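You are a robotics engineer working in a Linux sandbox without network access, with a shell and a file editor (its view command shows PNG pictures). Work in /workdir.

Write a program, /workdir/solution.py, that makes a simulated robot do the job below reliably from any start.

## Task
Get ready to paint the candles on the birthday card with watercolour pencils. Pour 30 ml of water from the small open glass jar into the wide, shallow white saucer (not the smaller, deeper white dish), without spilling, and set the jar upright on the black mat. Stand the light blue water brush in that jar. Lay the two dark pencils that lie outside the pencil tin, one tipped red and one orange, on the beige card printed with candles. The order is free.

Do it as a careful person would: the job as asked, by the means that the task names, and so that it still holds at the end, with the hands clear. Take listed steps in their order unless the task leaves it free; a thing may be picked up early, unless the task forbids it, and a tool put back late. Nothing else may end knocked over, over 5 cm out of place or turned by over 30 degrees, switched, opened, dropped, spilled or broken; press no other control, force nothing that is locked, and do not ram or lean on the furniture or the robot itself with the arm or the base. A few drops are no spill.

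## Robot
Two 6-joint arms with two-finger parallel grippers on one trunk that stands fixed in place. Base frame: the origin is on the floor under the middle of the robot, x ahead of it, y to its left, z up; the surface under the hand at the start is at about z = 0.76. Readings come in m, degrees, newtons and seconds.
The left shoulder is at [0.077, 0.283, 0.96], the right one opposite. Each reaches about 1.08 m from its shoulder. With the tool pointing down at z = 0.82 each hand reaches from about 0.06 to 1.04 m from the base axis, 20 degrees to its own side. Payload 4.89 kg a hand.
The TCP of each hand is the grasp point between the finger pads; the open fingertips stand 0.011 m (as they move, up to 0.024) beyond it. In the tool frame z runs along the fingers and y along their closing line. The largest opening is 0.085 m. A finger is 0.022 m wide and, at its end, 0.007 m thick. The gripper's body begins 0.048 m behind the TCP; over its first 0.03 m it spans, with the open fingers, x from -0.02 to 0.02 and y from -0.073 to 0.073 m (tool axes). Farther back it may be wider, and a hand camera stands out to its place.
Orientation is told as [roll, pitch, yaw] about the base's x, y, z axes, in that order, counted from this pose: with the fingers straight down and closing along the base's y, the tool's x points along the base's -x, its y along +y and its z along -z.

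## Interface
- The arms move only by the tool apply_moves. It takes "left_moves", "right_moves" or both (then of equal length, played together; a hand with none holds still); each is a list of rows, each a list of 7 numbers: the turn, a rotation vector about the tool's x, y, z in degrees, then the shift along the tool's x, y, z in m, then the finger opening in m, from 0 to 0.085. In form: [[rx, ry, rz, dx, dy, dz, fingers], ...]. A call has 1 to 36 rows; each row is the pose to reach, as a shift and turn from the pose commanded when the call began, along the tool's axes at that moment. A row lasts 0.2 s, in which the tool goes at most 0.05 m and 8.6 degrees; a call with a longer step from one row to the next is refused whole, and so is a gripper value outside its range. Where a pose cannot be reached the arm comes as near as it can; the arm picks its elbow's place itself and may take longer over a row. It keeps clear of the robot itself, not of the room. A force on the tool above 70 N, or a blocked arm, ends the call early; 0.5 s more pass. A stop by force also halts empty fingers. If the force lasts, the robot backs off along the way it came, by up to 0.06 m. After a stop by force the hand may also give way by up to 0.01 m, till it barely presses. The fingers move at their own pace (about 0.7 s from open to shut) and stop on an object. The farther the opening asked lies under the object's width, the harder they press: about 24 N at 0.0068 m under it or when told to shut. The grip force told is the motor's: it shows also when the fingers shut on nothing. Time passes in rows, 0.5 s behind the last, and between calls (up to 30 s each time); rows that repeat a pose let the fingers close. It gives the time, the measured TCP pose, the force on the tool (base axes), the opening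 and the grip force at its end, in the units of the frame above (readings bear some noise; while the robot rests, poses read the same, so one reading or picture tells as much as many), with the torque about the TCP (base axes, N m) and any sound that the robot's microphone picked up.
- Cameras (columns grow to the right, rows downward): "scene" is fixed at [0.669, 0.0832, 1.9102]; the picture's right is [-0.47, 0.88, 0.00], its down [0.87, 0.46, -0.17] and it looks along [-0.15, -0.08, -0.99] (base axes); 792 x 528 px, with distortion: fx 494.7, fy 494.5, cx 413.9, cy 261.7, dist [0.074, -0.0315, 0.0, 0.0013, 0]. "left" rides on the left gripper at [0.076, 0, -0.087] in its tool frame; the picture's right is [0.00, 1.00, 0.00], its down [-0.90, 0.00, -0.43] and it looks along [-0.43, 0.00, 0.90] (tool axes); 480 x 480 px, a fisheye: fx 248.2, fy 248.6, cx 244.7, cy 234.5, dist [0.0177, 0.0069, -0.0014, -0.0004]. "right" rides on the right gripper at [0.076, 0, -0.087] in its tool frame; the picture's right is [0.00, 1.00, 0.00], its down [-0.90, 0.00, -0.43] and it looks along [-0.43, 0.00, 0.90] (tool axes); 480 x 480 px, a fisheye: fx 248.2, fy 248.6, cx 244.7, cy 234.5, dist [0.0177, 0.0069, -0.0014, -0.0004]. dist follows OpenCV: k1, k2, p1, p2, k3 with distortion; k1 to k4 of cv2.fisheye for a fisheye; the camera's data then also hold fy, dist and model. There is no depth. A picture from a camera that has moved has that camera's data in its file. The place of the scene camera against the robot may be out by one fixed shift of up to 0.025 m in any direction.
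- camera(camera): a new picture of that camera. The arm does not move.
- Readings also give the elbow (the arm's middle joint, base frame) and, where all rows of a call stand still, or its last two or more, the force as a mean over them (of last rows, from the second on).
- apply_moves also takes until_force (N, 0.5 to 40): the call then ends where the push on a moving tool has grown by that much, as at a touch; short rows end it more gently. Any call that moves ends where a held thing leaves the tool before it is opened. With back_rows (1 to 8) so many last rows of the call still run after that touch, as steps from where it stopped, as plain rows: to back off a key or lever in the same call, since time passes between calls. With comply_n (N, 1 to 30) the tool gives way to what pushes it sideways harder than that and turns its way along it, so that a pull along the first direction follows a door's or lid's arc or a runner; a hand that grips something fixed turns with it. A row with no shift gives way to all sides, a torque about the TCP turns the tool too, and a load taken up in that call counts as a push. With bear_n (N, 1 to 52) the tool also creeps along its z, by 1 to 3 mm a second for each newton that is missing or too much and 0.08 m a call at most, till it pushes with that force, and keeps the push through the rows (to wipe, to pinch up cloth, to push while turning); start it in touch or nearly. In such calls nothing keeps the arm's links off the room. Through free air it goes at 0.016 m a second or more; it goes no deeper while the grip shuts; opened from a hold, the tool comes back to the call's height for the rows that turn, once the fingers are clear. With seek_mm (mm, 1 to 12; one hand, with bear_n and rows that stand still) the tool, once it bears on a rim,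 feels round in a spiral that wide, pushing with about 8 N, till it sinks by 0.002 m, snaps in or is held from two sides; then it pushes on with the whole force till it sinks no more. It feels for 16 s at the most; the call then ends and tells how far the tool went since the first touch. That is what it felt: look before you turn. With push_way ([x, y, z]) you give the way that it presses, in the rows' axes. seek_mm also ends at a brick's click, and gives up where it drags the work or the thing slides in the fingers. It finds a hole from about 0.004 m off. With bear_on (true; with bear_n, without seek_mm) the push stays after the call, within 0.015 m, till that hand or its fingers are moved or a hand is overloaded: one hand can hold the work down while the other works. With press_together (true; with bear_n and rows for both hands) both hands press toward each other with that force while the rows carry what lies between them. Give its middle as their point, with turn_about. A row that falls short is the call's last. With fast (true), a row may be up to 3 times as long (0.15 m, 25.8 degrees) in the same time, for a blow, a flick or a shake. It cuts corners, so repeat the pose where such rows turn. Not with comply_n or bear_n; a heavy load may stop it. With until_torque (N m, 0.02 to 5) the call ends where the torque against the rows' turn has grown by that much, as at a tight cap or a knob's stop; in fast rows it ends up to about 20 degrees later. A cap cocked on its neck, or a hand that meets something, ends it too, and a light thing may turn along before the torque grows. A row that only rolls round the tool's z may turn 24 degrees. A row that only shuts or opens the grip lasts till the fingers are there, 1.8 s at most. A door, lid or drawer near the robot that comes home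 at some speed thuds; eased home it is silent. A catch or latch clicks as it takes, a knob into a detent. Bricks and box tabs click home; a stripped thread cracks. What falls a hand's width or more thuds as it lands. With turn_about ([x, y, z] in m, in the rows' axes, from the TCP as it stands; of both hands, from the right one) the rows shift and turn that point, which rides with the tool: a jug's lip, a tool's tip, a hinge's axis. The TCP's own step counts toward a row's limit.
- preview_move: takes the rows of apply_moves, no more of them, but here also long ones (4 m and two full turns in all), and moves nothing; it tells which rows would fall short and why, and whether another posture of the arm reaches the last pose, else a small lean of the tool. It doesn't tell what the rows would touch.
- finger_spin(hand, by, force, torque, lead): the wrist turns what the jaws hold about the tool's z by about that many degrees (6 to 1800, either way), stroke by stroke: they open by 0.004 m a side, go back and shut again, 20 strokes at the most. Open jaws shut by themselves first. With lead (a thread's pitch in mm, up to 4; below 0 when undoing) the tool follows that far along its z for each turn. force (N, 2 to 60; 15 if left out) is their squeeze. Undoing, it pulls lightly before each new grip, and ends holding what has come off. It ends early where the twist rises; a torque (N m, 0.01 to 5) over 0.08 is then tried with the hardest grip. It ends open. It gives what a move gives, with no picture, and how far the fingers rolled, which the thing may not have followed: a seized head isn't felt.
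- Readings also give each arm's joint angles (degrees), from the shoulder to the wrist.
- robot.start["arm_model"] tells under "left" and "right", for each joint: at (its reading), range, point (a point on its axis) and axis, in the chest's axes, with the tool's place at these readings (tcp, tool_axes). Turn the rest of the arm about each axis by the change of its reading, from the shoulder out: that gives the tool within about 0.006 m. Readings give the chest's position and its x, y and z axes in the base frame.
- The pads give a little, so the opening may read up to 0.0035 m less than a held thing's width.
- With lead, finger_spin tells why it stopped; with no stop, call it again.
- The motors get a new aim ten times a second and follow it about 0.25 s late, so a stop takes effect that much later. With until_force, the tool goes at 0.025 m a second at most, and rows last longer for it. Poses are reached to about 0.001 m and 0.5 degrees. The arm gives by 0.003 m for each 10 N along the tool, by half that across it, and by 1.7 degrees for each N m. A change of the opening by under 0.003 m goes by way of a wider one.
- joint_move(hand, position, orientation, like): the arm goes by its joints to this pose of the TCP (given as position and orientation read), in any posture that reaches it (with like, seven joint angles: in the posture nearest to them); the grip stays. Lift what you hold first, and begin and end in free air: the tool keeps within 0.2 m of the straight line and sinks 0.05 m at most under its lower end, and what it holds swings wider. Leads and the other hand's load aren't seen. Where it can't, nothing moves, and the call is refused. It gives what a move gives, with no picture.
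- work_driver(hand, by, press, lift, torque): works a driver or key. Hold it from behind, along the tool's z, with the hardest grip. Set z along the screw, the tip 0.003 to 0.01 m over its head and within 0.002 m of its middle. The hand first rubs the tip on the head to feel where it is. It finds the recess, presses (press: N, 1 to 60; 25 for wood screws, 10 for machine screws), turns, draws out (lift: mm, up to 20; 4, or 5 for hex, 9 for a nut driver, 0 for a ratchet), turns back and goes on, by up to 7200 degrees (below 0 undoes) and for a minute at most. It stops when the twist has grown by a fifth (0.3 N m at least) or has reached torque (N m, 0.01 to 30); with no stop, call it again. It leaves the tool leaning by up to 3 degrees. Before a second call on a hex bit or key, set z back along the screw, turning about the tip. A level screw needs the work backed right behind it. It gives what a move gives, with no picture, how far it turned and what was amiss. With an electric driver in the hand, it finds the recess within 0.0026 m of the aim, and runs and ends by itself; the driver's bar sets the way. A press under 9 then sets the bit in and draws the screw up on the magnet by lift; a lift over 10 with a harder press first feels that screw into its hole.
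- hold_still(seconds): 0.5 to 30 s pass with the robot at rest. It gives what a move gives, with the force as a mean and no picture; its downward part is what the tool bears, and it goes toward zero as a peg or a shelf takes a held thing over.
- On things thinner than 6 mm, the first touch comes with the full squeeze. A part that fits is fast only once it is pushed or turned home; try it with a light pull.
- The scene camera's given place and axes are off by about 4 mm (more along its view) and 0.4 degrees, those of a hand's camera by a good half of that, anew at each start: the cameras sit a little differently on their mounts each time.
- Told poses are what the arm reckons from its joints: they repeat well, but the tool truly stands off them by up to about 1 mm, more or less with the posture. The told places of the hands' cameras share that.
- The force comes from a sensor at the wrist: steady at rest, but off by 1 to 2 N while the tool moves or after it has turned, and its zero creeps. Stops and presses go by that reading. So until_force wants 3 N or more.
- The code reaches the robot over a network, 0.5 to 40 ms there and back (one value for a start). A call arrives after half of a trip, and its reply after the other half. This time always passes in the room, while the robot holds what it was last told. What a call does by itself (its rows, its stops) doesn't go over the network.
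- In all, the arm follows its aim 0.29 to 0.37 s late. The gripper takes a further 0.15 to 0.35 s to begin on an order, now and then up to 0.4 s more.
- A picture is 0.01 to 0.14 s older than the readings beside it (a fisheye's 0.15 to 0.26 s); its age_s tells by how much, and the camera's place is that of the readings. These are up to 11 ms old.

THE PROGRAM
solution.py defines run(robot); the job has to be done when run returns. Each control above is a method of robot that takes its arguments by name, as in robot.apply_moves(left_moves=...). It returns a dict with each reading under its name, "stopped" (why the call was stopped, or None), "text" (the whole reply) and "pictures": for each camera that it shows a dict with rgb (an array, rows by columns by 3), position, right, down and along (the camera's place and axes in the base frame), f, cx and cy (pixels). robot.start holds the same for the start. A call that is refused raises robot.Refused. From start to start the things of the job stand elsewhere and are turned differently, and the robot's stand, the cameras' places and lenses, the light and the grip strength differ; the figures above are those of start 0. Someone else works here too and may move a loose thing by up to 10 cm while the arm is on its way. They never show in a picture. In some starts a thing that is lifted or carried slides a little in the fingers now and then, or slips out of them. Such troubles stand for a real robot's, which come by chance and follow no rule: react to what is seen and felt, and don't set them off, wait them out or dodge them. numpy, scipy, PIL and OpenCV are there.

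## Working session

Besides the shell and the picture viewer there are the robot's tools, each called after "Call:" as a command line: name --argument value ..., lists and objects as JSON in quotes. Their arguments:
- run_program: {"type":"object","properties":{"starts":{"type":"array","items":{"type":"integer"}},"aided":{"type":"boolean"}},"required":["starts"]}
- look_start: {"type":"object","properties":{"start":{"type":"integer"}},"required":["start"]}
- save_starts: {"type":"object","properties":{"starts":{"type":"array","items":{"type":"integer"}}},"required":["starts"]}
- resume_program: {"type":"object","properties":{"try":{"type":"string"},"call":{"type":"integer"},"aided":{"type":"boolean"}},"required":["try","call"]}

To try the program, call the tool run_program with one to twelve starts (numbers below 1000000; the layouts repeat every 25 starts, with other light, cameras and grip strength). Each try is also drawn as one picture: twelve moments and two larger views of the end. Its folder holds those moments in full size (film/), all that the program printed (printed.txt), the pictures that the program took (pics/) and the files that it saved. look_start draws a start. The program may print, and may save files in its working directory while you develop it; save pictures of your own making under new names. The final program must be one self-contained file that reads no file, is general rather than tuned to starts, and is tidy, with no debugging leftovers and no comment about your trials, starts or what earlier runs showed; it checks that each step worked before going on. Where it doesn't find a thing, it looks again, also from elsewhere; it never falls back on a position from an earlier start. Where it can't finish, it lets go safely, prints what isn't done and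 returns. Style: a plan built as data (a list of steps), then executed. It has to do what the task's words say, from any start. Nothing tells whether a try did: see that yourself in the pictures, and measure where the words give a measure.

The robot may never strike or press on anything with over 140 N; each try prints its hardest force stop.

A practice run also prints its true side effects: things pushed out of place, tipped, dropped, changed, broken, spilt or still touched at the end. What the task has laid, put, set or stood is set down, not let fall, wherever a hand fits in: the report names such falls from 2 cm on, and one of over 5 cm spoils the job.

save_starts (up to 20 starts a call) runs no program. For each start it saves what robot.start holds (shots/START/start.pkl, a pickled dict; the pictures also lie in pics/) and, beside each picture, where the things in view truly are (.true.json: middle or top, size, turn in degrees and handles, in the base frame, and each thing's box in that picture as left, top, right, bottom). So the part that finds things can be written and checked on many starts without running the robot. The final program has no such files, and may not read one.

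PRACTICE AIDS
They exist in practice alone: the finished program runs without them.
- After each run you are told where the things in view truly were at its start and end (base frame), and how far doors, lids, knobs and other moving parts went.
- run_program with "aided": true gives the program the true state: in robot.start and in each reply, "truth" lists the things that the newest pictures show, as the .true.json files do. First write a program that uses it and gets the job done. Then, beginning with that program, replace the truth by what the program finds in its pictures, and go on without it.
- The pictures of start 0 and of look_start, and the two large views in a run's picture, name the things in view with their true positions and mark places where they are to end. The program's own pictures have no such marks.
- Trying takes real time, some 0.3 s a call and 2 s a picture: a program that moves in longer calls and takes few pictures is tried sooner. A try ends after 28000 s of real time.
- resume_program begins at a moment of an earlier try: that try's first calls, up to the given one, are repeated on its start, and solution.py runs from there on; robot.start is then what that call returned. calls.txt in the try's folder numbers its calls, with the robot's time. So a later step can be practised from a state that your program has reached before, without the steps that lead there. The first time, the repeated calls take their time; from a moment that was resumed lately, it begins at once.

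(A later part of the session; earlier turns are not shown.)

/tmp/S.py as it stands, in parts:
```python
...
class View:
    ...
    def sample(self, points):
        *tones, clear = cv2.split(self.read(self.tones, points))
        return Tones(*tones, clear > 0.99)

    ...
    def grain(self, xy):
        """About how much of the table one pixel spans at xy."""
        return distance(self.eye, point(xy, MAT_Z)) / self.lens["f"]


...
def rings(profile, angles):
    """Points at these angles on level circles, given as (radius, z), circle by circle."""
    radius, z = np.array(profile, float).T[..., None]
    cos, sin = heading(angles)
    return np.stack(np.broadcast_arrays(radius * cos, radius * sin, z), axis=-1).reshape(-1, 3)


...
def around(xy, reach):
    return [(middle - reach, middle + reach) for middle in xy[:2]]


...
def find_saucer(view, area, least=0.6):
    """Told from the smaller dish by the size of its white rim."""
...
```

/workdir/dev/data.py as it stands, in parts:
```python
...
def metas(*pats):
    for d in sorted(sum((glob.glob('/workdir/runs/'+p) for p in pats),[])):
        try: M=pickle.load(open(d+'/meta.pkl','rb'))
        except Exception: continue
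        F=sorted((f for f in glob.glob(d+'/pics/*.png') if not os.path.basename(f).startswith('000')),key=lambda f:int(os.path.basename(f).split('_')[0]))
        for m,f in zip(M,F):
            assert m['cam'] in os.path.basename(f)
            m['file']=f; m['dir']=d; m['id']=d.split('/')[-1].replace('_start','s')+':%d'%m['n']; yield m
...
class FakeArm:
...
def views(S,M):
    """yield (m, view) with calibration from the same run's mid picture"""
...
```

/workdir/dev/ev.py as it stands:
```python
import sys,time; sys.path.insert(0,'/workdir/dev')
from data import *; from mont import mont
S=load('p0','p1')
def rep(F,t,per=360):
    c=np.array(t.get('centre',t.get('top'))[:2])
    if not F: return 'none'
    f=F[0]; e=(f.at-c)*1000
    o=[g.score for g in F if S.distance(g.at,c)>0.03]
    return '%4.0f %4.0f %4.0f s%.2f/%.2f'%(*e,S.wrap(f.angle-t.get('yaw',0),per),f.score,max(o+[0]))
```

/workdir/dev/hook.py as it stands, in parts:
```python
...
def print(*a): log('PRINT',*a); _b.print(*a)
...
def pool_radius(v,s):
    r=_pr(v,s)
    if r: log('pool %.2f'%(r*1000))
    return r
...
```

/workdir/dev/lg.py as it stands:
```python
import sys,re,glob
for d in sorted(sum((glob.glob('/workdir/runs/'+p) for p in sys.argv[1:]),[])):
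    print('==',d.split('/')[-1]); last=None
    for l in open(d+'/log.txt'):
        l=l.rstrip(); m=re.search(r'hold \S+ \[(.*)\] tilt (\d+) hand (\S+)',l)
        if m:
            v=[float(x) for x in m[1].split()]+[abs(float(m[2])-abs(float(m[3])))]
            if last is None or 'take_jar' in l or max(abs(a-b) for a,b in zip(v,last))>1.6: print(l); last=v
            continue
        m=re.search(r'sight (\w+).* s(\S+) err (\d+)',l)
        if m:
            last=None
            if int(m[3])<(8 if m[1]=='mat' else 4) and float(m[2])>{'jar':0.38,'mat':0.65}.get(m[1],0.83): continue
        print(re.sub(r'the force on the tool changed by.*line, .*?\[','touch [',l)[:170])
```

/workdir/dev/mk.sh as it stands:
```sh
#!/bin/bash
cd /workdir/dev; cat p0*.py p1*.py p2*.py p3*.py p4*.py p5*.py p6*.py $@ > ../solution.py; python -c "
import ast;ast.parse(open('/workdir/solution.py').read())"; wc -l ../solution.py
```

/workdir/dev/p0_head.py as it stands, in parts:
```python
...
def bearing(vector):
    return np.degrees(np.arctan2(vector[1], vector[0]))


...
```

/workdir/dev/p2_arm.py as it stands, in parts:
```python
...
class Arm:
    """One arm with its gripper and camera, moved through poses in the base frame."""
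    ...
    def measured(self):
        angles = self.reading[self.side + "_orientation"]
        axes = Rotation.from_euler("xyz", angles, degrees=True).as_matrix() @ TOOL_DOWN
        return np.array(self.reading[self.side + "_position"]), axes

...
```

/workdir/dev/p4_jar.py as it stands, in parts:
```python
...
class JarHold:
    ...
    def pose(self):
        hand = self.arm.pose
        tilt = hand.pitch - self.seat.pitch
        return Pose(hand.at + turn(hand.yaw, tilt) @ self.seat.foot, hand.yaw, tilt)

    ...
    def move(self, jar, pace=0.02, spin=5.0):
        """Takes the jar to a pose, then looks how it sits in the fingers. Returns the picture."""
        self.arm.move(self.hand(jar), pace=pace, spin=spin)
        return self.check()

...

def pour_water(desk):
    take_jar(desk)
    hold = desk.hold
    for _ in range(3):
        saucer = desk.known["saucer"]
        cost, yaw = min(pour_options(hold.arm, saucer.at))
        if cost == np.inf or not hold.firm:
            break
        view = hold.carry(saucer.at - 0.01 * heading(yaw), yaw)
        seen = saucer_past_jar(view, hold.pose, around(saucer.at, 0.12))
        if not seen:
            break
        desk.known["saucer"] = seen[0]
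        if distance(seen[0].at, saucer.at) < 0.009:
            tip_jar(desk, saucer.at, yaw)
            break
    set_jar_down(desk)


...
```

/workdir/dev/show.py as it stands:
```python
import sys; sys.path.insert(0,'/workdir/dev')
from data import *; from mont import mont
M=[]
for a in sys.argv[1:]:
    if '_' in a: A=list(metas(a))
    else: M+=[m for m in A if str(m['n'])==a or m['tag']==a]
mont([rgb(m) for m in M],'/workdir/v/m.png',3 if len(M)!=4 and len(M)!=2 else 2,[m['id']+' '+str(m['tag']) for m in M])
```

Call:
run_program --starts '[28,31,36,37,38,43]' --aided true

```text
start 28: the program crashed; ended at 169 s after 117 calls; force stops 0; side effects: water jar tipped; water jar is still touched; picture: runs/013_start28/film.png
truly, at the start (base frame, m): water jar middle [0.957, -0.047, 0.788], turned -167.0 degrees; mixing saucer middle [0.675, -0.29, 0.768], turned -90.0 degrees; craft mat top [0.838, 0.137, 0.762], turned -90.0 degrees; water brush middle [0.712, 0.072, 0.769], turned -87.0 degrees; scarlet pencil middle [0.443, 0.263, 0.763], turned -160.0 degrees; birthday card middle [0.85, 0.085, 0.763], its own corners [[0.731, 0.133, 0.763], [0.757, -0.004, 0.763], [0.969, 0.036, 0.763], [0.943, 0.173, 0.763]], 100% lying open; orange pencil middle [0.471, -0.266, 0.763], turned 173.0 degrees; yellow pencil middle [0.745, 0.359, 0.769], turned -119.0 degrees; cherry pencil middle [0.767, 0.347, 0.769], turned -119.0 degrees; lemon pencil middle [0.738, 0.364, 0.769], turned -119.0 degrees; magenta pencil middle [0.774, 0.343, 0.769], turned -119.0 degrees; crimson pencil middle [0.781, 0.34, 0.769], turned -119.0 degrees; violet pencil middle [0.788, 0.334, 0.769], turned -119.0 degrees; indigo pencil middle [0.795, 0.331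, 0.769], turned -119.0 degrees; cobalt pencil middle [0.804, 0.329, 0.769], turned -119.0 degrees; navy pencil middle [0.81, 0.323, 0.769], turned -119.0 degrees
truly, at the end (base frame, m): water jar middle [0.662, 0.161, 0.858], turned 137.0 degrees; mixing saucer middle [0.675, -0.29, 0.768], turned -90.0 degrees; water brush middle [0.712, 0.072, 0.769], turned -87.0 degrees; scarlet pencil middle [0.443, 0.263, 0.763], turned -160.0 degrees; birthday card middle [0.85, 0.085, 0.763], its own corners [[0.731, 0.133, 0.763], [0.757, -0.004, 0.763], [0.969, 0.036, 0.763], [0.943, 0.173, 0.763]], 100% lying open; orange pencil middle [0.471, -0.266, 0.763], turned 173.0 degrees; craft mat middle [0.839, 0.137, 0.761], turned -90.0 degrees; cherry pencil middle [0.767, 0.347, 0.769], turned -119.0 degrees; magenta pencil middle [0.774, 0.343, 0.769], turned -119.0 degrees; violet pencil middle [0.788, 0.334, 0.769], turned -119.0 degrees; yellow pencil middle [0.745, 0.359, 0.769], turned -119.0 degrees; crimson pencil middle [0.781, 0.34, 0.769], turned -119.0 degrees; lemon pencil middle [0.738, 0.364, 0.769], turned -119.0 degrees; indigo pencil middle [0.795, 0.331, 0.769], turned -119.0 degrees; navy pencil middle [0.81, 0.323, 0.769], turned -119.0 degrees; cobalt pencil middle [0.804, 0.329, 0.769], turned -119.0 degrees
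truly, parts that move: small spray bottle trigger turns from 0 (shut) to 20 (open) degrees: -0 at the start, -0 to -0 on the way, -0 at the end; heat tool switch slides from 0 (shut) to 12 (open) mm: 0 at the start, 0 to 0 on the way, 0 at the end
aim 30
kept 40.0 poured 32.2
Traceback (most recent call last):
  File "solution.py", line 1337, in run
    _run(_Spy(robot))
    ~~~~^^^^^^^^^^^^^
  File "solution.py", line 1272, in run
    for t in (20,40,60,80): h.arm.move(h.hand(raised(pouring(xy,yaw,t),0.03)),pace=0.005,spin=3)
                            ~~~~~~~~~~^^^^^^^^^^^^^^^^^^^^^^^^^^^^^^^^^^^^^^^^^^^^^^^^^^^^^^^^^^
  File "solution.py", line 649, in move
    raise Trouble(f"the {self.side} hand did not get there: {stopped}")
<run_path>.Trouble: the right hand did not get there: out of reach

start 31: the program crashed; ended at 255 s after 162 calls; force stops 0; side effects: water jar tipped; water jar is still touched; picture: runs/013_start31/film.png
truly, at the start (base frame, m): water jar middle [0.987, -0.007, 0.788], turned 16.0 degrees; mixing saucer middle [0.653, -0.303, 0.768], turned -180.0 degrees; craft mat top [0.838, 0.137, 0.762], turned -90.0 degrees; water brush middle [0.712, 0.072, 0.769], turned -85.0 degrees; scarlet pencil middle [0.364, 0.072, 0.763], turned -63.0 degrees; birthday card middle [0.85, 0.085, 0.763], its own corners [[0.731, 0.133, 0.763], [0.757, -0.004, 0.763], [0.969, 0.036, 0.763], [0.943, 0.173, 0.763]], 100% lying open; orange pencil middle [0.513, -0.273, 0.763], turned -100.0 degrees; sponge middle [0.66, -0.42, 0.776]; small spray bottle trigger middle [0.791, -0.63, 0.94], turned to -0.0 degrees (shut 0.0, open 20.0); brush cap middle [0.65, -0.157, 0.768], turned 10.0 degrees; paint rag middle [0.665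, -0.585, 0.762], its own corners [[0.595, -0.523, 0.76], [0.594, -0.53, 0.762], [0.598, -0.529, 0.764], [0.601, -0.525, 0.765]], 27% lying open; heat tool switch middle [0.91, -0.382, 0.81], slid to 0.0 (shut 0.0, open 0.012); heat tool middle [0.896, -0.379, 0.783], turned -10.0 degrees; small spray bottle middle [0.82, -0.64, 0.872], turned -20.0 degrees; scrap paper middle [0.791, -0.092, 0.763], its own corners [[0.69, -0.013, 0.763], [0.677, -0.152, 0.763], [0.892, -0.171, 0.763], [0.905, -0.032, 0.763]], 100% lying open; lemon pencil middle [0.738, 0.364, 0.769], turned -119.0 degrees
truly, at the end (base frame, m): water jar middle [0.674, 0.176, 0.858], turned 107.0 degrees; mixing saucer middle [0.653, -0.303, 0.768], turned -180.0 degrees; craft mat top [0.838, 0.137, 0.762], turned -90.0 degrees; water brush middle [0.712, 0.072, 0.769], turned -85.0 degrees; scarlet pencil middle [0.364, 0.072, 0.763], turned -63.0 degrees; birthday card middle [0.85, 0.085, 0.763], its own corners [[0.731, 0.133, 0.763], [0.757, -0.004, 0.763], [0.969, 0.036, 0.763], [0.943, 0.173, 0.763]], 100% lying open; orange pencil middle [0.513, -0.273, 0.763], turned -100.0 degrees; craft mat middle [0.839, 0.137, 0.761], turned -90.0 degrees; cherry pencil middle [0.767, 0.347, 0.769], turned -119.0 degrees; magenta pencil middle [0.774, 0.343, 0.769], turned -119.0 degrees; violet pencil middle [0.788, 0.334, 0.769], turned -119.0 degrees; crimson pencil middle [0.781, 0.34, 0.769], turned -119.0 degrees; yellow pencil middle [0.745, 0.359, 0.769], turned -119.0 degrees; indigo pencil middle [0.795, 0.331, 0.769], turned -119.0 degrees; lemon pencil middle [0.738, 0.364, 0.769], turned -119.0 degrees; navy pencil middle [0.81, 0.323, 0.769], turned -119.0 degrees
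truly, parts that move: small spray bottle trigger turns from 0 (shut) to 20 (open) degrees: -0 at the start, -0 to -0 on the way, -0 at the end; heat tool switch slides from 0 (shut) to 12 (open) mm: 0 at the start, 0 to 0 on the way, 0 at the end
aim 30
kept 40.0 poured 31.5
Traceback (most recent call last):
  File "solution.py", line 1337, in run
    _run(_Spy(robot))
    ~~~~^^^^^^^^^^^^^
  File "solution.py", line 1272, in run
    for t in (20,40,60,80): h.arm.move(h.hand(raised(pouring(xy,yaw,t),0.03)),pace=0.005,spin=3)
                            ~~~~~~~~~~^^^^^^^^^^^^^^^^^^^^^^^^^^^^^^^^^^^^^^^^^^^^^^^^^^^^^^^^^^
  File "solution.py", line 649, in move
    raise Trouble(f"the {self.side} hand did not get there: {stopped}")
<run_path>.Trouble: the right hand did not get there: out of reach

start 36: the program crashed; ended at 184 s after 121 calls; force stops 0; side effects: water jar is still touched; picture: runs/013_start36/film.png
truly, at the start (base frame, m): water jar middle [0.931, 0.132, 0.788], turned -171.0 degrees; mixing saucer middle [0.625, -0.19, 0.768], turned -90.0 degrees; craft mat top [0.788, 0.237, 0.762], turned -90.0 degrees; water brush middle [0.662, 0.172, 0.769], turned -88.0 degrees; scarlet pencil middle [0.471, 0.576, 0.763], turned 108.0 degrees; birthday card middle [0.8, 0.185, 0.763], its own corners [[0.681, 0.233, 0.763], [0.707, 0.096, 0.763], [0.919, 0.136, 0.763], [0.893, 0.273, 0.763]], 100% lying open; orange pencil middle [0.441, 0.28, 0.763], turned -1.0 degrees; brush cap middle [0.6, -0.057, 0.768], turned 10.0 degrees; lemon pencil middle [0.688, 0.464, 0.769], turned -119.0 degrees; yellow pencil middle [0.695, 0.459, 0.769], turned -119.0 degrees; scrap paper middle [0.741, 0.008, 0.763], its own corners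 [[0.64, 0.087, 0.763], [0.627, -0.052, 0.763], [0.842, -0.071, 0.763], [0.855, 0.068, 0.763]], 100% lying open; cherry pencil middle [0.717, 0.447, 0.769], turned -119.0 degrees; magenta pencil middle [0.724, 0.443, 0.769], turned -119.0 degrees; crimson pencil middle [0.731, 0.44, 0.769], turned -119.0 degrees; violet pencil middle [0.738, 0.434, 0.769], turned -119.0 degrees; indigo pencil middle [0.745, 0.431, 0.769], turned -119.0 degrees
truly, at the end (base frame, m): water jar middle [0.612, 0.26, 0.854], turned 170.0 degrees; mixing saucer middle [0.625, -0.19, 0.768], turned -90.0 degrees; craft mat top [0.788, 0.237, 0.762], turned -90.0 degrees; water brush middle [0.662, 0.172, 0.769], turned -88.0 degrees; scarlet pencil middle [0.471, 0.576, 0.763], turned 108.0 degrees; birthday card middle [0.8, 0.185, 0.763], its own corners [[0.681, 0.233, 0.763], [0.707, 0.096, 0.763], [0.919, 0.136, 0.763], [0.893, 0.273, 0.763]], 100% lying open; orange pencil middle [0.441, 0.28, 0.763], turned -1.0 degrees; craft mat middle [0.789, 0.237, 0.761], turned -90.0 degrees; cherry pencil middle [0.717, 0.447, 0.769], turned -119.0 degrees; magenta pencil middle [0.724, 0.443, 0.769], turned -119.0 degrees; violet pencil middle [0.738, 0.434, 0.769], turned -119.0 degrees; crimson pencil middle [0.731, 0.44, 0.769], turned -119.0 degrees; yellow pencil middle [0.695, 0.459, 0.769], turned -119.0 degrees; indigo pencil middle [0.745, 0.431, 0.769], turned -119.0 degrees; lemon pencil middle [0.688, 0.464, 0.769], turned -119.0 degrees; navy pencil middle [0.76, 0.423, 0.769], turned -119.0 degrees
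truly, parts that move: small spray bottle trigger turns from 0 (shut) to 20 (open) degrees: -0 at the start, -0 to -0 on the way, -0 at the end; heat tool switch slides from 0 (shut) to 12 (open) mm: 0 at the start, 0 to 0 on the way, 0 at the end
aim 22
kept 48.0 poured 21.7
Traceback (most recent call last):
  File "solution.py", line 1337, in run
    _run(_Spy(robot))
    ~~~~^^^^^^^^^^^^^
  File "solution.py", line 1272, in run
    for t in (20,40,60,80): h.arm.move(h.hand(raised(pouring(xy,yaw,t),0.03)),pace=0.005,spin=3)
                            ~~~~~~~~~~^^^^^^^^^^^^^^^^^^^^^^^^^^^^^^^^^^^^^^^^^^^^^^^^^^^^^^^^^^
  File "solution.py", line 649, in move
    raise Trouble(f"the {self.side} hand did not get there: {stopped}")
<run_path>.Trouble: the right hand did not get there: out of reach

start 37: the program crashed; ended at 153 s after 107 calls; force stops 0; side effects: water jar tipped; water jar is still touched; picture: runs/013_start37/film.png
truly, at the start (base frame, m): water jar middle [0.976, -0.027, 0.788], turned 79.0 degrees; mixing saucer middle [0.625, -0.24, 0.768], turned -90.0 degrees; craft mat top [0.788, 0.187, 0.762], turned -90.0 degrees; water brush middle [0.662, 0.122, 0.769], turned -82.0 degrees; scarlet pencil middle [0.455, 0.367, 0.763], turned 16.0 degrees; birthday card middle [0.8, 0.135, 0.763], its own corners [[0.681, 0.183, 0.763], [0.707, 0.046, 0.763], [0.919, 0.086, 0.763], [0.893, 0.223, 0.763]], 100% lying open; orange pencil middle [0.46, 0.089, 0.763], turned 82.0 degrees; brush cap middle [0.6, -0.107, 0.768], turned 10.0 degrees; sponge middle [0.61, -0.37, 0.776]; scrap paper middle [0.741, -0.042, 0.763], its own corners [[0.64, 0.037, 0.763], [0.627, -0.102, 0.763], [0.842, -0.121, 0.763], [0.855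, 0.018, 0.763]], 100% lying open; lemon pencil middle [0.688, 0.414, 0.769], turned -119.0 degrees; yellow pencil middle [0.695, 0.409, 0.769], turned -119.0 degrees; heat tool switch middle [0.86, -0.332, 0.81], slid to 0.0 (shut 0.0, open 0.012); cherry pencil middle [0.717, 0.397, 0.769], turned -119.0 degrees; magenta pencil middle [0.724, 0.393, 0.769], turned -119.0 degrees; crimson pencil middle [0.731, 0.39, 0.769], turned -119.0 degrees
truly, at the end (base frame, m): water jar middle [0.615, 0.212, 0.857], turned 103.0 degrees; mixing saucer middle [0.625, -0.24, 0.768], turned -90.0 degrees; craft mat top [0.788, 0.187, 0.762], turned -90.0 degrees; water brush middle [0.662, 0.122, 0.769], turned -82.0 degrees; scarlet pencil middle [0.455, 0.367, 0.763], turned 16.0 degrees; birthday card middle [0.8, 0.135, 0.763], its own corners [[0.681, 0.183, 0.763], [0.707, 0.046, 0.763], [0.919, 0.086, 0.763], [0.893, 0.223, 0.763]], 100% lying open; orange pencil middle [0.46, 0.089, 0.763], turned 82.0 degrees; craft mat middle [0.789, 0.187, 0.761], turned -90.0 degrees; cherry pencil middle [0.717, 0.397, 0.769], turned -119.0 degrees; magenta pencil middle [0.724, 0.393, 0.769], turned -119.0 degrees; violet pencil middle [0.738, 0.384, 0.769], turned -119.0 degrees; crimson pencil middle [0.731, 0.39, 0.769], turned -119.0 degrees; yellow pencil middle [0.695, 0.409, 0.769], turned -119.0 degrees; indigo pencil middle [0.745, 0.381, 0.769], turned -119.0 degrees; lemon pencil middle [0.688, 0.414, 0.769], turned -119.0 degrees; navy pencil middle [0.76, 0.373, 0.769], turned -119.0 degrees
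truly, parts that move: heat tool switch slides from 0 (shut) to 12 (open) mm: 0 at the start, 0 to 0 on the way, 0 at the end; small spray bottle trigger turns from 0 (shut) to 20 (open) degrees: -0 at the start, -0 to -0 on the way, -0 at the end
aim 36
kept 34.0 poured 37.2
Traceback (most recent call last):
  File "solution.py", line 1337, in run
    _run(_Spy(robot))
    ~~~~^^^^^^^^^^^^^
  File "solution.py", line 1272, in run
    for t in (20,40,60,80): h.arm.move(h.hand(raised(pouring(xy,yaw,t),0.03)),pace=0.005,spin=3)
                            ~~~~~~~~~~^^^^^^^^^^^^^^^^^^^^^^^^^^^^^^^^^^^^^^^^^^^^^^^^^^^^^^^^^^
  File "solution.py", line 649, in move
    raise Trouble(f"the {self.side} hand did not get there: {stopped}")
<run_path>.Trouble: the right hand did not get there: out of reach

start 38: the program crashed; ended at 146 s after 103 calls; force stops 0; side effects: water jar is still touched; picture: runs/013_start38/film.png
truly, at the start (base frame, m): water jar middle [0.972, -0.1, 0.788], turned -16.0 degrees; mixing saucer middle [0.725, -0.29, 0.768], turned -90.0 degrees; craft mat top [0.888, 0.137, 0.762], turned -90.0 degrees; water brush middle [0.762, 0.072, 0.769], turned -91.0 degrees; scarlet pencil middle [0.474, 0.273, 0.763], turned -7.0 degrees; birthday card middle [0.9, 0.085, 0.763], its own corners [[0.781, 0.133, 0.763], [0.807, -0.004, 0.763], [1.019, 0.036, 0.763], [0.993, 0.173, 0.763]], 100% lying open; orange pencil middle [0.618, -0.27, 0.763], turned -108.0 degrees; brush cap middle [0.7, -0.157, 0.768], turned 10.0 degrees; sponge middle [0.71, -0.42, 0.776]; lemon pencil middle [0.788, 0.364, 0.769], turned -119.0 degrees; yellow pencil middle [0.795, 0.359, 0.769], turned -119.0 degrees; cherry pencil middle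 [0.817, 0.347, 0.769], turned -119.0 degrees; magenta pencil middle [0.824, 0.343, 0.769], turned -119.0 degrees; crimson pencil middle [0.831, 0.34, 0.769], turned -119.0 degrees; violet pencil middle [0.838, 0.334, 0.769], turned -119.0 degrees; indigo pencil middle [0.845, 0.331, 0.769], turned -119.0 degrees
truly, at the end (base frame, m): water jar middle [0.723, 0.169, 0.856], turned 3.0 degrees; mixing saucer middle [0.725, -0.29, 0.768], turned -90.0 degrees; craft mat top [0.888, 0.137, 0.762], turned -90.0 degrees; water brush middle [0.762, 0.072, 0.769], turned -91.0 degrees; scarlet pencil middle [0.474, 0.273, 0.763], turned -7.0 degrees; birthday card middle [0.9, 0.085, 0.763], its own corners [[0.781, 0.133, 0.763], [0.807, -0.004, 0.763], [1.019, 0.036, 0.763], [0.993, 0.173, 0.763]], 100% lying open; orange pencil middle [0.618, -0.27, 0.763], turned -108.0 degrees; craft mat middle [0.889, 0.137, 0.761], turned -90.0 degrees; cherry pencil middle [0.817, 0.347, 0.769], turned -119.0 degrees; magenta pencil middle [0.824, 0.343, 0.769], turned -119.0 degrees; violet pencil middle [0.838, 0.334, 0.769], turned -119.0 degrees; crimson pencil middle [0.831, 0.34, 0.769], turned -119.0 degrees; indigo pencil middle [0.845, 0.331, 0.769], turned -119.0 degrees; yellow pencil middle [0.795, 0.359, 0.769], turned -119.0 degrees; lemon pencil middle [0.788, 0.364, 0.769], turned -119.0 degrees; navy pencil middle [0.86, 0.323, 0.769], turned -119.0 degrees
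truly, parts that move: heat tool switch slides from 0 (shut) to 12 (open) mm: 0 at the start, 0 to 0 on the way, 0 at the end; small spray bottle trigger turns from 0 (shut) to 20 (open) degrees: -0 at the start, -0 to -0 on the way, -0 at the end
aim 26
kept 44.0 poured 24.5
Traceback (most recent call last):
  File "solution.py", line 1337, in run
    _run(_Spy(robot))
    ~~~~^^^^^^^^^^^^^
  File "solution.py", line 1272, in run
    for t in (20,40,60,80): h.arm.move(h.hand(raised(pouring(xy,yaw,t),0.03)),pace=0.005,spin=3)
                            ~~~~~~~~~~^^^^^^^^^^^^^^^^^^^^^^^^^^^^^^^^^^^^^^^^^^^^^^^^^^^^^^^^^^
  File "solution.py", line 649, in move
    raise Trouble(f"the {self.side} hand did not get there: {stopped}")
<run_path>.Trouble: the right hand did not get there: out of reach

start 43: the program crashed; ended at 254 s after 173 calls; force stops 0; side effects: water jar is still touched; picture: runs/013_start43/film.png
truly, at the start (base frame, m): water jar middle [1.017, -0.006, 0.788], turned -26.0 degrees; mixing saucer middle [0.675, -0.19, 0.768], turned -90.0 degrees; craft mat top [0.838, 0.237, 0.762], turned -90.0 degrees; water brush middle [0.712, 0.172, 0.769], turned -83.0 degrees; scarlet pencil middle [0.356, 0.457, 0.763], turned -102.0 degrees; birthday card middle [0.85, 0.185, 0.763], its own corners [[0.731, 0.233, 0.763], [0.757, 0.096, 0.763], [0.969, 0.136, 0.763], [0.943, 0.273, 0.763]], 100% lying open; orange pencil middle [0.512, -0.049, 0.763], turned -143.0 degrees; lemon pencil middle [0.738, 0.464, 0.769], turned -119.0 degrees; yellow pencil middle [0.745, 0.459, 0.769], turned -119.0 degrees; cherry pencil middle [0.767, 0.447, 0.769], turned -119.0 degrees; magenta pencil middle [0.774, 0.443, 0.769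], turned -119.0 degrees; crimson pencil middle [0.781, 0.44, 0.769], turned -119.0 degrees; violet pencil middle [0.788, 0.434, 0.769], turned -119.0 degrees; indigo pencil middle [0.795, 0.431, 0.769], turned -119.0 degrees; cobalt pencil middle [0.804, 0.429, 0.769], turned -119.0 degrees; navy pencil middle [0.81, 0.423, 0.769], turned -119.0 degrees
truly, at the end (base frame, m): water jar middle [0.673, 0.278, 0.85], turned -7.0 degrees; mixing saucer middle [0.675, -0.19, 0.768], turned -90.0 degrees; craft mat top [0.838, 0.237, 0.762], turned -90.0 degrees; water brush middle [0.712, 0.172, 0.769], turned -83.0 degrees; scarlet pencil middle [0.356, 0.457, 0.763], turned -102.0 degrees; birthday card middle [0.85, 0.185, 0.763], its own corners [[0.731, 0.233, 0.763], [0.757, 0.096, 0.763], [0.969, 0.136, 0.763], [0.943, 0.273, 0.763]], 100% lying open; orange pencil middle [0.512, -0.049, 0.763], turned -143.0 degrees; craft mat middle [0.839, 0.237, 0.761], turned -90.0 degrees; cherry pencil middle [0.767, 0.447, 0.769], turned -119.0 degrees; magenta pencil middle [0.774, 0.443, 0.769], turned -119.0 degrees; violet pencil middle [0.788, 0.434, 0.769], turned -119.0 degrees; crimson pencil middle [0.781, 0.44, 0.769], turned -119.0 degrees; yellow pencil middle [0.745, 0.459, 0.769], turned -119.0 degrees; indigo pencil middle [0.795, 0.431, 0.769], turned -119.0 degrees; lemon pencil middle [0.738, 0.464, 0.769], turned -119.0 degrees; navy pencil middle [0.81, 0.423, 0.769], turned -119.0 degrees
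truly, parts that move: small spray bottle trigger turns from 0 (shut) to 20 (open) degrees: -0 at the start, -0 to -0 on the way, -0 at the end; heat tool switch slides from 0 (shut) to 12 (open) mm: 0 at the start, 0 to 0 on the way, 0 at the end
aim 30
Trouble: the right hand did not get there: out of reach
kept 40.0 poured 35.5
Traceback (most recent call last):
  File "solution.py", line 1337, in run
    _run(_Spy(robot))
    ~~~~^^^^^^^^^^^^^
  File "solution.py", line 1272, in run
    for t in (20,40,60,80): h.arm.move(h.hand(raised(pouring(xy,yaw,t),0.03)),pace=0.005,spin=3)
                            ~~~~~~~~~~^^^^^^^^^^^^^^^^^^^^^^^^^^^^^^^^^^^^^^^^^^^^^^^^^^^^^^^^^^
  File "solution.py", line 649, in move
    raise Trouble(f"the {self.side} hand did not get there: {stopped}")
<run_path>.Trouble: the right hand did not get there: out of reach
```

```bash
cd /workdir; python dev/lg.py '013*' | cut -c1-110 | grep -v "STOP\|sight [a-z]* 6" | head -120
```

```text
== 013_start28
 14  21.7   24 PRINT aim 30
 35  69.5   96   hold carry [2. 0. 3.] tilt 0 hand 0.0 gap 0.0736 y60 p-25
 37  71.2  101   hold carry [1. 0. 2.] tilt 2 hand -0.3 gap 0.0733 y53 p-25
 55  87.6  143   hold tip_jar [1. 0. 2.] tilt 14 hand 14.7 gap 0.0733 y-0 p-10
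 61  96.5  185     seat [2. 1. 3.] p-23.5 r1.0 m0.71
103 143.7  357 pool 42.94
103 143.7  357 PRINT kept 40.0 poured 32.2
112 158.9  383   hold carry [3. 0. 4.] tilt 0 hand 0.0 gap 0.0733 y55 p-25
112 158.9  383     seat [1. 0. 5.] p-23.5 r-0.2 m0.76
114 161.2  388     seat [2. 1. 4.] p-24.8 r-0.2 m0.82
117 169.3  406 NOTE right hand out of reach, approached as far as the arm can row 4 (row 4: joint 3 at its end
== 013_start31
 14  21.8   26 PRINT aim 30
 36  80.8  109   hold carry [-1.  0.  3.] tilt 0 hand 0.0 gap 0.0737 y-50 p-44
 36  80.8  110     seat [1. 1. 8.] p-24.2 r1.2 m0.50
 37  84.4  117 NOTE left hand out of reach, approached as far as the arm can row 9 (row 9: joint 3 at its end 
 38  84.4  120     seat [1. 1. 7.] p-26.0 r1.5 m0.48
 40  87.1  130     seat [0. 0. 7.] p-26.5 r0.2 m0.52
 42  89.8  142     seat [-0.  0.  8.] p-27.2 r0.2 m0.45
 44  92.5  153     seat [2. 0. 6.] p-36.2 r0.2 m0.49
 46  95.5  165     seat [36. -1. -1.] p-31.8 r0.0 m0.43
 48  98.2  175     seat [-1. -0.  4.] p-38.8 r0.0 m0.45
 50 100.8  187     seat [4. 1. 8.] p-22.8 r-0.2 m0.44
 52 103.6  199     seat [ 4. -0.  6.] p-42.8 r-0.2 m0.48
 54 106.4  211     seat [ 0. -1.  5.] p-40.8 r-0.2 m0.45
 56 108.9  217     seat [4. 0. 6.] p-42.8 r-0.2 m0.49
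 58 111.6  224     seat [-1. -0.  5.] p-36.8 r0.2 m0.45
 60 114.2  231     seat [  1.   0. -13.] p-43.2 r0.8 m0.45
 76 151.8  279   hold carry [ 0. -0.  3.] tilt 0 hand 0.0 gap 0.0737 y-10 p-25
100 173.6  332   hold tip_jar [0. 0. 3.] tilt 15 hand 15.3 gap 0.0737 y-2 p-10
148 230.5  521 pool 42.69
148 230.5  521 PRINT kept 40.0 poured 31.5
157 246.4  545   hold carry [-2.  0.  4.] tilt 0 hand 0.0 gap 0.0737 y35 p-25
162 255.4  565 NOTE right hand out of reach, approached as far as the arm can row 3 (row 3: joint 3 at its end
== 013_start36
 14  24.4   13 PRINT aim 22
 36  76.8   84   hold carry [ 3. -0.  4.] tilt 1 hand 0.0 gap 0.0736 y55 p-25
 40  80.0   93     seat [1. 0. 6.] p-23.8 r1.0 m0.73
 42  81.6   97     seat [2. 0. 5.] p-25.2 r1.2 m0.71
 44  83.2  101     seat [1. 0. 6.] p-23.8 r1.0 m0.69
 46  84.9  105     seat [2. 0. 4.] p-25.5 r1.0 m0.73
 60  97.8  140   hold tip_jar [2. 0. 5.] tilt 14 hand 14.3 gap 0.0736 y22 p-11
106 150.0  320 pool 40.13
106 150.0  320 PRINT kept 48.0 poured 21.7
116 173.7  352   hold carry [3. 1. 3.] tilt 0 hand 0.0 gap 0.0736 y0 p-25
120 182.4  372 NOTE right hand out of reach, approached as far as the arm can row 9 (row 9: joint 3 at its end
121 183.8  378 NOTE right hand out of reach, approached as far as the arm can row 4 (row 4: joint 3 at its end
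== 013_start37
 14  22.9   22 PRINT aim 36
 25  54.1   64   hold carry [ 1. -1.  5.] tilt 0 hand 0.0 gap 0.0736 y15 p-25
 47  73.5  117   hold tip_jar [ 1. -0.  5.] tilt 15 hand 14.9 gap 0.0736 y5 p-10
 93 129.1  346 pool 44.56
 93 129.1  346 PRINT kept 34.0 poured 37.2
102 144.5  370   hold carry [ 2. -0.  3.] tilt 0 hand 0.0 gap 0.0729 y40 p-25
107 153.5  391 NOTE right hand out of reach, approached as far as the arm can row 4 (row 4: joint 3 at its end
== 013_start38
 14  21.8   26 PRINT aim 26
 25  52.9   73   hold carry [ 3. -0.  5.] tilt 0 hand 0.0 gap 0.0736 y10 p-25
 25  52.9   73     seat [3. 1. 3.] p-25.5 r-0.2 m0.76
 43  68.9  121   hold tip_jar [3. 0. 5.] tilt 15 hand 14.5 gap 0.0736 y-1 p-11
 89 122.8  329 pool 40.81
 89 122.8  329 PRINT kept 44.0 poured 24.5
 98 138.3  370   hold carry [ 1. -0.  4.] tilt 0 hand 0.0 gap 0.0736 y35 p-25
102 145.0  388 NOTE right hand out of reach, approached as far as the arm can row 7 (row 7: joint 3 at its end
103 146.4  393 NOTE right hand out of reach, approached as far as the arm can row 4 (row 4: joint 3 at its end
== 013_start43
 14  23.1   14 PRINT aim 30
 25  53.5   53   hold carry [0. 0. 5.] tilt 0 hand 0.0 gap 0.0736 y20 p-44
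 25  53.5   54     seat [-1.  0.  6.] p-38.0 r1.5 m0.46
 27  56.1   61     seat [ 5.  0. 10.] p-24.2 r0.5 m0.51
 28  59.0   64 NOTE right hand out of reach, approached as far as the arm can row 5 (row 5: joint 3 at its end
 28  59.0   64 PRINT Trouble: the right hand did not get there: out of reach
 45  85.1  107   hold carry [-2. -0.  4.] tilt 0 hand 0.0 gap 0.0736 y20 p-44
 45  85.1  109     seat [-1.  1.  6.] p-37.8 r3.0 m0.52
 47  87.9  116     seat [1. 1. 6.] p-39.2 r0.8 m0.55
 49  90.5  122     seat [-3.  0.  7.] p-41.2 r0.0 m0.51
 51  93.2  130     seat [ 5.  0. 10.] p-25.0 r-0.2 m0.55
 53  96.9  143     seat [-2.  1.  5.] p-41.2 r1.0 m0.50
 55 100.8  158     seat [5. 0. 9.] p-25.2 r-0.2 m0.53
 57 104.6  169     seat [1. 1. 8.] p-28.2 r0.8 m0.50
 59 107.2  182     seat [1. 1. 8.] p-27.8 r1.2 m0.47
 61 109.8  192     seat [1. 1. 6.] p-39.5 r0.0 m0.44
 63 112.3  203     seat [2. 0. 7.] p-37.0 r0.0 m0.50
 65 115.2  215     seat [1. 1. 6.] p-39.5 r0.0 m0.57
 69 120.1  230     seat [-0.  1.  6.] p-39.5 r-0.2 m0.49
 71 122.5  237     seat [1. 1. 6.] p-39.8 r0.0 m0.53
 85 147.1  275 sight jar 1 [0.683 0.288] 0 s0.59 err 4 0.6s
 90 156.4  287   hold carry [-2.  0.  4.] tilt 0 hand 0.0 gap 0.0736 y40 p-25
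110 172.9  329     seat [-2.  0.  6.] p-25.0 r0.0 m0.87
114 177.9  341   hold tip_jar [-2. -0.  3.] tilt 15 hand 15.1 gap 0.0736 y9 p-10
160 232.3  538 pool 44.00
160 232.3  538 PRINT kept 40.0 poured 35.5
169 248.1  559   hold carry [-3. -0.  5.] tilt 0 hand 0.0 gap 0.0736 y40 p-25
169 248.1  560     seat [-2.  1.  6.] p-24.5 r0.0 m0.81
173 254.3  571 NOTE right hand out of reach, approached as far as the arm can row 4 (row 4: joint 3 at its end
```

```bash
cd /workdir; cat > dev/e9.py <<'E'


def run(robot):
    a=Arm(robot,'right'); a.opening=0.0
    a.move(a.pose._replace(at=np.array([0.45,0.0,0.92]))); a.move(a.pose._replace(pitch=85),spin=3); robot.hold_still(seconds=6); print(a.gap)
E
dev/mk.sh e9.py
```

```text
1264 ../solution.py
```

Call:
resume_program --try "013_start43" --call 172

```text
start 43: the program ran to its end; ended at 273 s after 4 calls; force stops 0; side effects: water jar tipped; spilled 37 ml or g; water jar is still touched; something was spilt; picture: runs/014_start43/film.png
truly, at the start (base frame, m): water jar middle [1.017, -0.006, 0.788], turned -26.0 degrees; mixing saucer middle [0.675, -0.19, 0.768], turned -90.0 degrees; craft mat top [0.838, 0.237, 0.762], turned -90.0 degrees; water brush middle [0.712, 0.172, 0.769], turned -83.0 degrees; scarlet pencil middle [0.356, 0.457, 0.763], turned -102.0 degrees; birthday card middle [0.85, 0.185, 0.763], its own corners [[0.731, 0.233, 0.763], [0.757, 0.096, 0.763], [0.969, 0.136, 0.763], [0.943, 0.273, 0.763]], 100% lying open; orange pencil middle [0.512, -0.049, 0.763], turned -143.0 degrees; lemon pencil middle [0.738, 0.464, 0.769], turned -119.0 degrees; yellow pencil middle [0.745, 0.459, 0.769], turned -119.0 degrees; cherry pencil middle [0.767, 0.447, 0.769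], turned -119.0 degrees; magenta pencil middle [0.774, 0.443, 0.769], turned -119.0 degrees; crimson pencil middle [0.781, 0.44, 0.769], turned -119.0 degrees; violet pencil middle [0.788, 0.434, 0.769], turned -119.0 degrees; indigo pencil middle [0.795, 0.431, 0.769], turned -119.0 degrees; cobalt pencil middle [0.804, 0.429, 0.769], turned -119.0 degrees; navy pencil middle [0.81, 0.423, 0.769], turned -119.0 degrees
truly, at the end (base frame, m): water jar middle [0.454, 0.003, 0.921], turned -68.0 degrees; mixing saucer middle [0.675, -0.19, 0.768], turned -90.0 degrees; craft mat top [0.838, 0.237, 0.762], turned -90.0 degrees; water brush middle [0.712, 0.172, 0.769], turned -83.0 degrees; scarlet pencil middle [0.356, 0.457, 0.763], turned -102.0 degrees; birthday card middle [0.85, 0.185, 0.763], its own corners [[0.731, 0.233, 0.763], [0.757, 0.096, 0.763], [0.969, 0.136, 0.763], [0.943, 0.273, 0.763]], 100% lying open; orange pencil middle [0.512, -0.049, 0.763], turned -143.0 degrees; brush cap middle [0.65, -0.057, 0.768], turned 10.0 degrees; scrap paper middle [0.791, 0.008, 0.763], its own corners [[0.69, 0.088, 0.763], [0.677, -0.052, 0.763], [0.892, -0.071, 0.763], [0.905, 0.068, 0.763]], 100% lying open; sponge middle [0.66, -0.32, 0.776]
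truly, parts that move: heat tool switch slides from 0 (shut) to 12 (open) mm: 0 at the start, 0 to 0 on the way, 0 at the end
0.0736
```

Call:
resume_program --try "013_start28" --call 116

```text
start 28: the program crashed; ended at 170 s after 1 calls; force stops 0; side effects: none; picture: runs/015_start28/film.png
truly, at the start (base frame, m): water jar middle [0.957, -0.047, 0.788], turned -167.0 degrees; mixing saucer middle [0.675, -0.29, 0.768], turned -90.0 degrees; craft mat top [0.838, 0.137, 0.762], turned -90.0 degrees; water brush middle [0.712, 0.072, 0.769], turned -87.0 degrees; scarlet pencil middle [0.443, 0.263, 0.763], turned -160.0 degrees; birthday card middle [0.85, 0.085, 0.763], its own corners [[0.731, 0.133, 0.763], [0.757, -0.004, 0.763], [0.969, 0.036, 0.763], [0.943, 0.173, 0.763]], 100% lying open; orange pencil middle [0.471, -0.266, 0.763], turned 173.0 degrees; yellow pencil middle [0.745, 0.359, 0.769], turned -119.0 degrees; cherry pencil middle [0.767, 0.347, 0.769], turned -119.0 degrees; lemon pencil middle [0.738, 0.364, 0.769], turned -119.0 degrees; magenta pencil middle [0.774, 0.343, 0.769], turned -119.0 degrees; crimson pencil middle [0.781, 0.34, 0.769], turned -119.0 degrees; violet pencil middle [0.788, 0.334, 0.769], turned -119.0 degrees; indigo pencil middle [0.795, 0.331, 0.769], turned -119.0 degrees; cobalt pencil middle [0.804, 0.329, 0.769], turned -119.0 degrees; navy pencil middle [0.81, 0.323, 0.769], turned -119.0 degrees
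truly, at the end (base frame, m): water jar middle [0.618, 0.137, 0.788], turned 133.0 degrees; mixing saucer middle [0.675, -0.29, 0.768], turned -90.0 degrees; craft mat top [0.838, 0.137, 0.762], turned -90.0 degrees; water brush middle [0.712, 0.072, 0.769], turned -87.0 degrees; scarlet pencil middle [0.443, 0.263, 0.763], turned -160.0 degrees; birthday card middle [0.85, 0.085, 0.763], its own corners [[0.731, 0.133, 0.763], [0.757, -0.004, 0.763], [0.969, 0.036, 0.763], [0.943, 0.173, 0.763]], 100% lying open; orange pencil middle [0.471, -0.266, 0.763], turned 173.0 degrees; brush cap middle [0.65, -0.157, 0.768], turned 10.0 degrees; scrap paper middle [0.791, -0.092, 0.763], its own corners [[0.69, -0.013, 0.763], [0.677, -0.152, 0.763], [0.892, -0.171, 0.763], [0.905, -0.032, 0.763]], 100% lying open; craft mat middle [0.839, 0.137, 0.761], turned -90.0 degrees; lemon pencil middle [0.738, 0.364, 0.769], turned -119.0 degrees; yellow pencil middle [0.745, 0.359, 0.769], turned -119.0 degrees; cherry pencil middle [0.767, 0.347, 0.769], turned -119.0 degrees; magenta pencil middle [0.774, 0.343, 0.769], turned -119.0 degrees; crimson pencil middle [0.781, 0.34, 0.769], turned -119.0 degrees; violet pencil middle [0.788, 0.334, 0.769], turned -119.0 degrees
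truly, parts that move: small spray bottle trigger turns from 0 (shut) to 20 (open) degrees: -0 at the start, -0 to -0 on the way, -0 at the end; heat tool switch slides from 0 (shut) to 12 (open) mm: 0 at the start, 0 to 0 on the way, 0 at the end
Traceback (most recent call last):
  File "solution.py", line 1264, in run
    a.move(a.pose._replace(at=np.array([0.45,0.0,0.92]))); a.move(a.pose._replace(pitch=85),spin=3); robot.hold_still(seconds=6); print(a.gap)
    ~~~~~~^^^^^^^^^^^^^^^^^^^^^^^^^^^^^^^^^^^^^^^^^^^^^^^
  File "solution.py", line 649, in move
    raise Trouble(f"the {self.side} hand did not get there: {stopped}")
<run_path>.Trouble: the right hand did not get there: stopped in row 9 (right hand): the held thing left the tool; the commanded pose is now the measured one
```

Call:
resume_program --try "013_start38" --call 101

```text
start 38: the program ran to its end; ended at 163 s after 4 calls; force stops 0; side effects: water jar tipped; spilled 47 ml or g; water jar is still touched; something was spilt; picture: runs/016_start38/film.png
truly, at the start (base frame, m): water jar middle [0.972, -0.1, 0.788], turned -16.0 degrees; mixing saucer middle [0.725, -0.29, 0.768], turned -90.0 degrees; craft mat top [0.888, 0.137, 0.762], turned -90.0 degrees; water brush middle [0.762, 0.072, 0.769], turned -91.0 degrees; scarlet pencil middle [0.474, 0.273, 0.763], turned -7.0 degrees; birthday card middle [0.9, 0.085, 0.763], its own corners [[0.781, 0.133, 0.763], [0.807, -0.004, 0.763], [1.019, 0.036, 0.763], [0.993, 0.173, 0.763]], 100% lying open; orange pencil middle [0.618, -0.27, 0.763], turned -108.0 degrees; brush cap middle [0.7, -0.157, 0.768], turned 10.0 degrees; sponge middle [0.71, -0.42, 0.776]; lemon pencil middle [0.788, 0.364,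 0.769], turned -119.0 degrees; yellow pencil middle [0.795, 0.359, 0.769], turned -119.0 degrees; cherry pencil middle [0.817, 0.347, 0.769], turned -119.0 degrees; magenta pencil middle [0.824, 0.343, 0.769], turned -119.0 degrees; crimson pencil middle [0.831, 0.34, 0.769], turned -119.0 degrees; violet pencil middle [0.838, 0.334, 0.769], turned -119.0 degrees; indigo pencil middle [0.845, 0.331, 0.769], turned -119.0 degrees
truly, at the end (base frame, m): water jar middle [0.453, 0.003, 0.919], turned -92.0 degrees; mixing saucer middle [0.725, -0.29, 0.768], turned -90.0 degrees; craft mat top [0.888, 0.137, 0.762], turned -90.0 degrees; water brush middle [0.762, 0.072, 0.769], turned -91.0 degrees; scarlet pencil middle [0.474, 0.273, 0.763], turned -7.0 degrees; birthday card middle [0.9, 0.085, 0.763], its own corners [[0.781, 0.133, 0.763], [0.807, -0.004, 0.763], [1.019, 0.036, 0.763], [0.993, 0.173, 0.763]], 100% lying open; orange pencil middle [0.618, -0.27, 0.763], turned -108.0 degrees; brush cap middle [0.7, -0.157, 0.768], turned 10.0 degrees; scrap paper middle [0.841, -0.092, 0.763], its own corners [[0.74, -0.013, 0.763], [0.727, -0.152, 0.763], [0.942, -0.171, 0.763], [0.955, -0.032, 0.763]], 100% lying open
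truly, parts that move: heat tool switch slides from 0 (shut) to 12 (open) mm: 0 at the start, 0 to 0 on the way, 0 at the end; small spray bottle trigger turns from 0 (shut) to 20 (open) degrees: -0 at the start, -0 to -0 on the way, -0 at the end
0.0736
```

```bash
cd /workdir; for s in 43 38 31 28 37 36; do echo $s; grep "tip_jar\|pour_w" runs/013_start$s/log.txt | awk '$0~/tilt (4[4-9]|5)/' | cut -c1-90; done; python - <<'E'
import sys; sys.path.insert(0,'/workdir/dev')
from ev import *
for d in ('43','38','31'):
  print([ (m['n'],round(S.bearing([-Q[2,2],Q[2,0]]),1)) for m in metas('013*'+d) for Q in [FakeArm(m).measured()[1]] if 'pour_water' in m['tag'] and 'check' in m['tag']][-22:].__repr__().replace('np.float64',''))
E
```

```text
43
120 186.8  383   hold tip_jar [-3.  0.  4.] tilt 45 hand 45.0 gap 0.0736 y9 p20
122 189.3  397   hold tip_jar [-2.  0.  4.] tilt 50 hand 50.1 gap 0.0736 y9 p25
124 193.0  415   hold pour_water [-2.  0.  4.] tilt 50 hand 50.1 gap 0.0736 y9 p25
38
 51  79.5  172   hold tip_jar [2. 0. 4.] tilt 48 hand 47.1 gap 0.0736 y-0 p22
 53  83.2  191   hold pour_water [2. 0. 5.] tilt 48 hand 47.1 gap 0.0736 y-0 p22
31
106 182.7  374   hold tip_jar [ 1. -0.  3.] tilt 45 hand 44.8 gap 0.0737 y-2 p20
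108 185.1  388   hold tip_jar [ 0. -0.  4.] tilt 50 hand 50.0 gap 0.0737 y-2 p25
110 188.8  408   hold pour_water [ 0. -0.  4.] tilt 50 hand 50.0 gap 0.0737 y-2 p25
28
 61  96.5  184   hold tip_jar [1. 0. 2.] tilt 44 hand 44.9 gap 0.0733 y-0 p20
 63  98.6  198   hold tip_jar [1. 0. 3.] tilt 48 hand 48.1 gap 0.0733 y-0 p23
 65 100.7  211   hold tip_jar [1. 0. 2.] tilt 51 hand 51.4 gap 0.0733 y-0 p26
 67 104.4  233   hold pour_water [1. 1. 2.] tilt 51 hand 51.4 gap 0.0733 y-0 p26
37
 53  83.3  165   hold tip_jar [0. 0. 5.] tilt 47 hand 47.3 gap 0.0736 y5 p22
 55  86.2  182   hold tip_jar [ 1. -0.  5.] tilt 53 hand 53.2 gap 0.0736 y5 p28
 57  89.9  206   hold pour_water [ 1. -0.  5.] tilt 53 hand 53.2 gap 0.0736 y5 p28
36
 68 108.1  194   hold tip_jar [2. 0. 5.] tilt 45 hand 44.8 gap 0.0736 y22 p20
 70 111.8  214   hold pour_water [2. 0. 5.] tilt 45 hand 44.7 gap 0.0736 y22 p20
[(90, (-25.1)), (92, (-24.9)), (94, (-25.1)), (96, (-24.8)), (98, (-25.0)), (100, (-25.0)), (102, (-25.1)), (104, (-25.0)), (106, (-25.0)), (108, (-24.7)), (110, (-24.9)), (112, (-25.0)), (114, (-10.0)), (116, (5.2)), (118, (15.0)), (120, (19.9)), (122, (25.0)), (124, (25.0)), (126, (12.5)), (128, (0.3)), (130, (-12.3)), (132, (-24.9))]
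[(25, (-25.0)), (27, (-25.4)), (29, (-25.6)), (31, (-25.6)), (33, (-25.7)), (35, (-25.5)), (37, (-25.6)), (39, (-25.4)), (41, (-25.6)), (43, (-10.5)), (45, (4.4)), (47, (13.3)), (49, (17.5)), (51, (22.1)), (53, (22.1)), (55, (10.4)), (57, (-1.8)), (59, (-13.5)), (61, (-25.2))]
[(76, (-25.1)), (78, (-25.1)), (80, (-25.2)), (82, (-25.2)), (84, (-25.2)), (86, (-25.2)), (88, (-25.3)), (90, (-25.3)), (92, (-25.3)), (94, (-24.9)), (96, (-25.0)), (98, (-24.9)), (100, (-9.8)), (102, (4.9)), (104, (14.9)), (106, (19.7)), (108, (24.9)), (110, (24.9)), (112, (12.3)), (114, (-0.1)), (116, (-12.5)), (118, (-25.0))]
```

```bash
cd /workdir; cat > dev/t.py <<'E'
from ev import *
for d in ('010*','011*1','011*2','011*4','011*10','011*16','011*17','013*28','013*31','013*36','013*37','013*38','013*43'):
    A=list(metas(d)); i=[k for k,m in enumerate(A) if 'tip_jar' in m['tag']]; m=A[i[0]-1]; T=m['truth']['water jar']; Q=FakeArm(m).measured()[1]
    top=max(A[k]['truth']['water jar']['tilt'] for k in i); R=[]
    for m2,v in views(S,[x for x in A[i[-1]:] if 'check' not in x['tag']]):
        c=np.array(m2['truth']['mixing saucer']['centre'])
        if v.sample(S.rings([(0.058,0)],np.arange(0,360,20))[None]+c).seen.mean()>0.9 and v.eye[2]>0.95 and v.grain(c)<0.0022:
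            s=S.find_saucer(v,S.around(c,0.02))
            if s: R.append('%.2f(%.1f)'%(1000*S.pool_radius(v,s[0]),1000*v.grain(c)))
    print(d,T['size'],m['truth']['mixing saucer']['size'],'az %.0f'%((S.bearing(Q[:,1])-90-T['yaw'])%360),'tilt',top,R)
E
python dev/t.py; python dev/show.py 013_start43 160 122 124 013_start31 148 108 110
```

```text
010* [0.074, 0.084, 0.052] [0.116, 0.116, 0.017] az 45 tilt 50 ['42.69(1.6)', '0.00(1.7)']
011*1 [0.074, 0.084, 0.052] [0.116, 0.116, 0.017] az 92 tilt 50 ['43.06(1.3)']
011*2 [0.074, 0.084, 0.052] [0.116, 0.116, 0.017] az 34 tilt 50 []
011*4 [0.074, 0.084, 0.052] [0.116, 0.116, 0.017] az 250 tilt 50 ['43.31(1.2)']
011*10 [0.074, 0.084, 0.052] [0.116, 0.116, 0.017] az 203 tilt 50 []
011*16 [0.074, 0.084, 0.052] [0.116, 0.116, 0.017] az 262 tilt 50 []
011*17 [0.074, 0.084, 0.052] [0.116, 0.116, 0.017] az 88 tilt 50 []
013*28 [0.074, 0.084, 0.052] [0.116, 0.116, 0.017] az 233 tilt 51 ['42.94(1.0)']
013*31 [0.074, 0.084, 0.052] [0.116, 0.116, 0.017] az 293 tilt 50 ['42.69(1.0)']
013*36 [0.074, 0.084, 0.052] [0.116, 0.116, 0.017] az 226 tilt 45 ['40.13(1.0)']
013*37 [0.074, 0.084, 0.052] [0.116, 0.116, 0.017] az 296 tilt 53 ['44.56(1.0)']
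013*38 [0.074, 0.084, 0.052] [0.116, 0.116, 0.017] az 26 tilt 48 ['40.81(0.9)']
013*43 [0.074, 0.084, 0.052] [0.116, 0.116, 0.017] az 46 tilt 50 ['44.00(1.0)']
```

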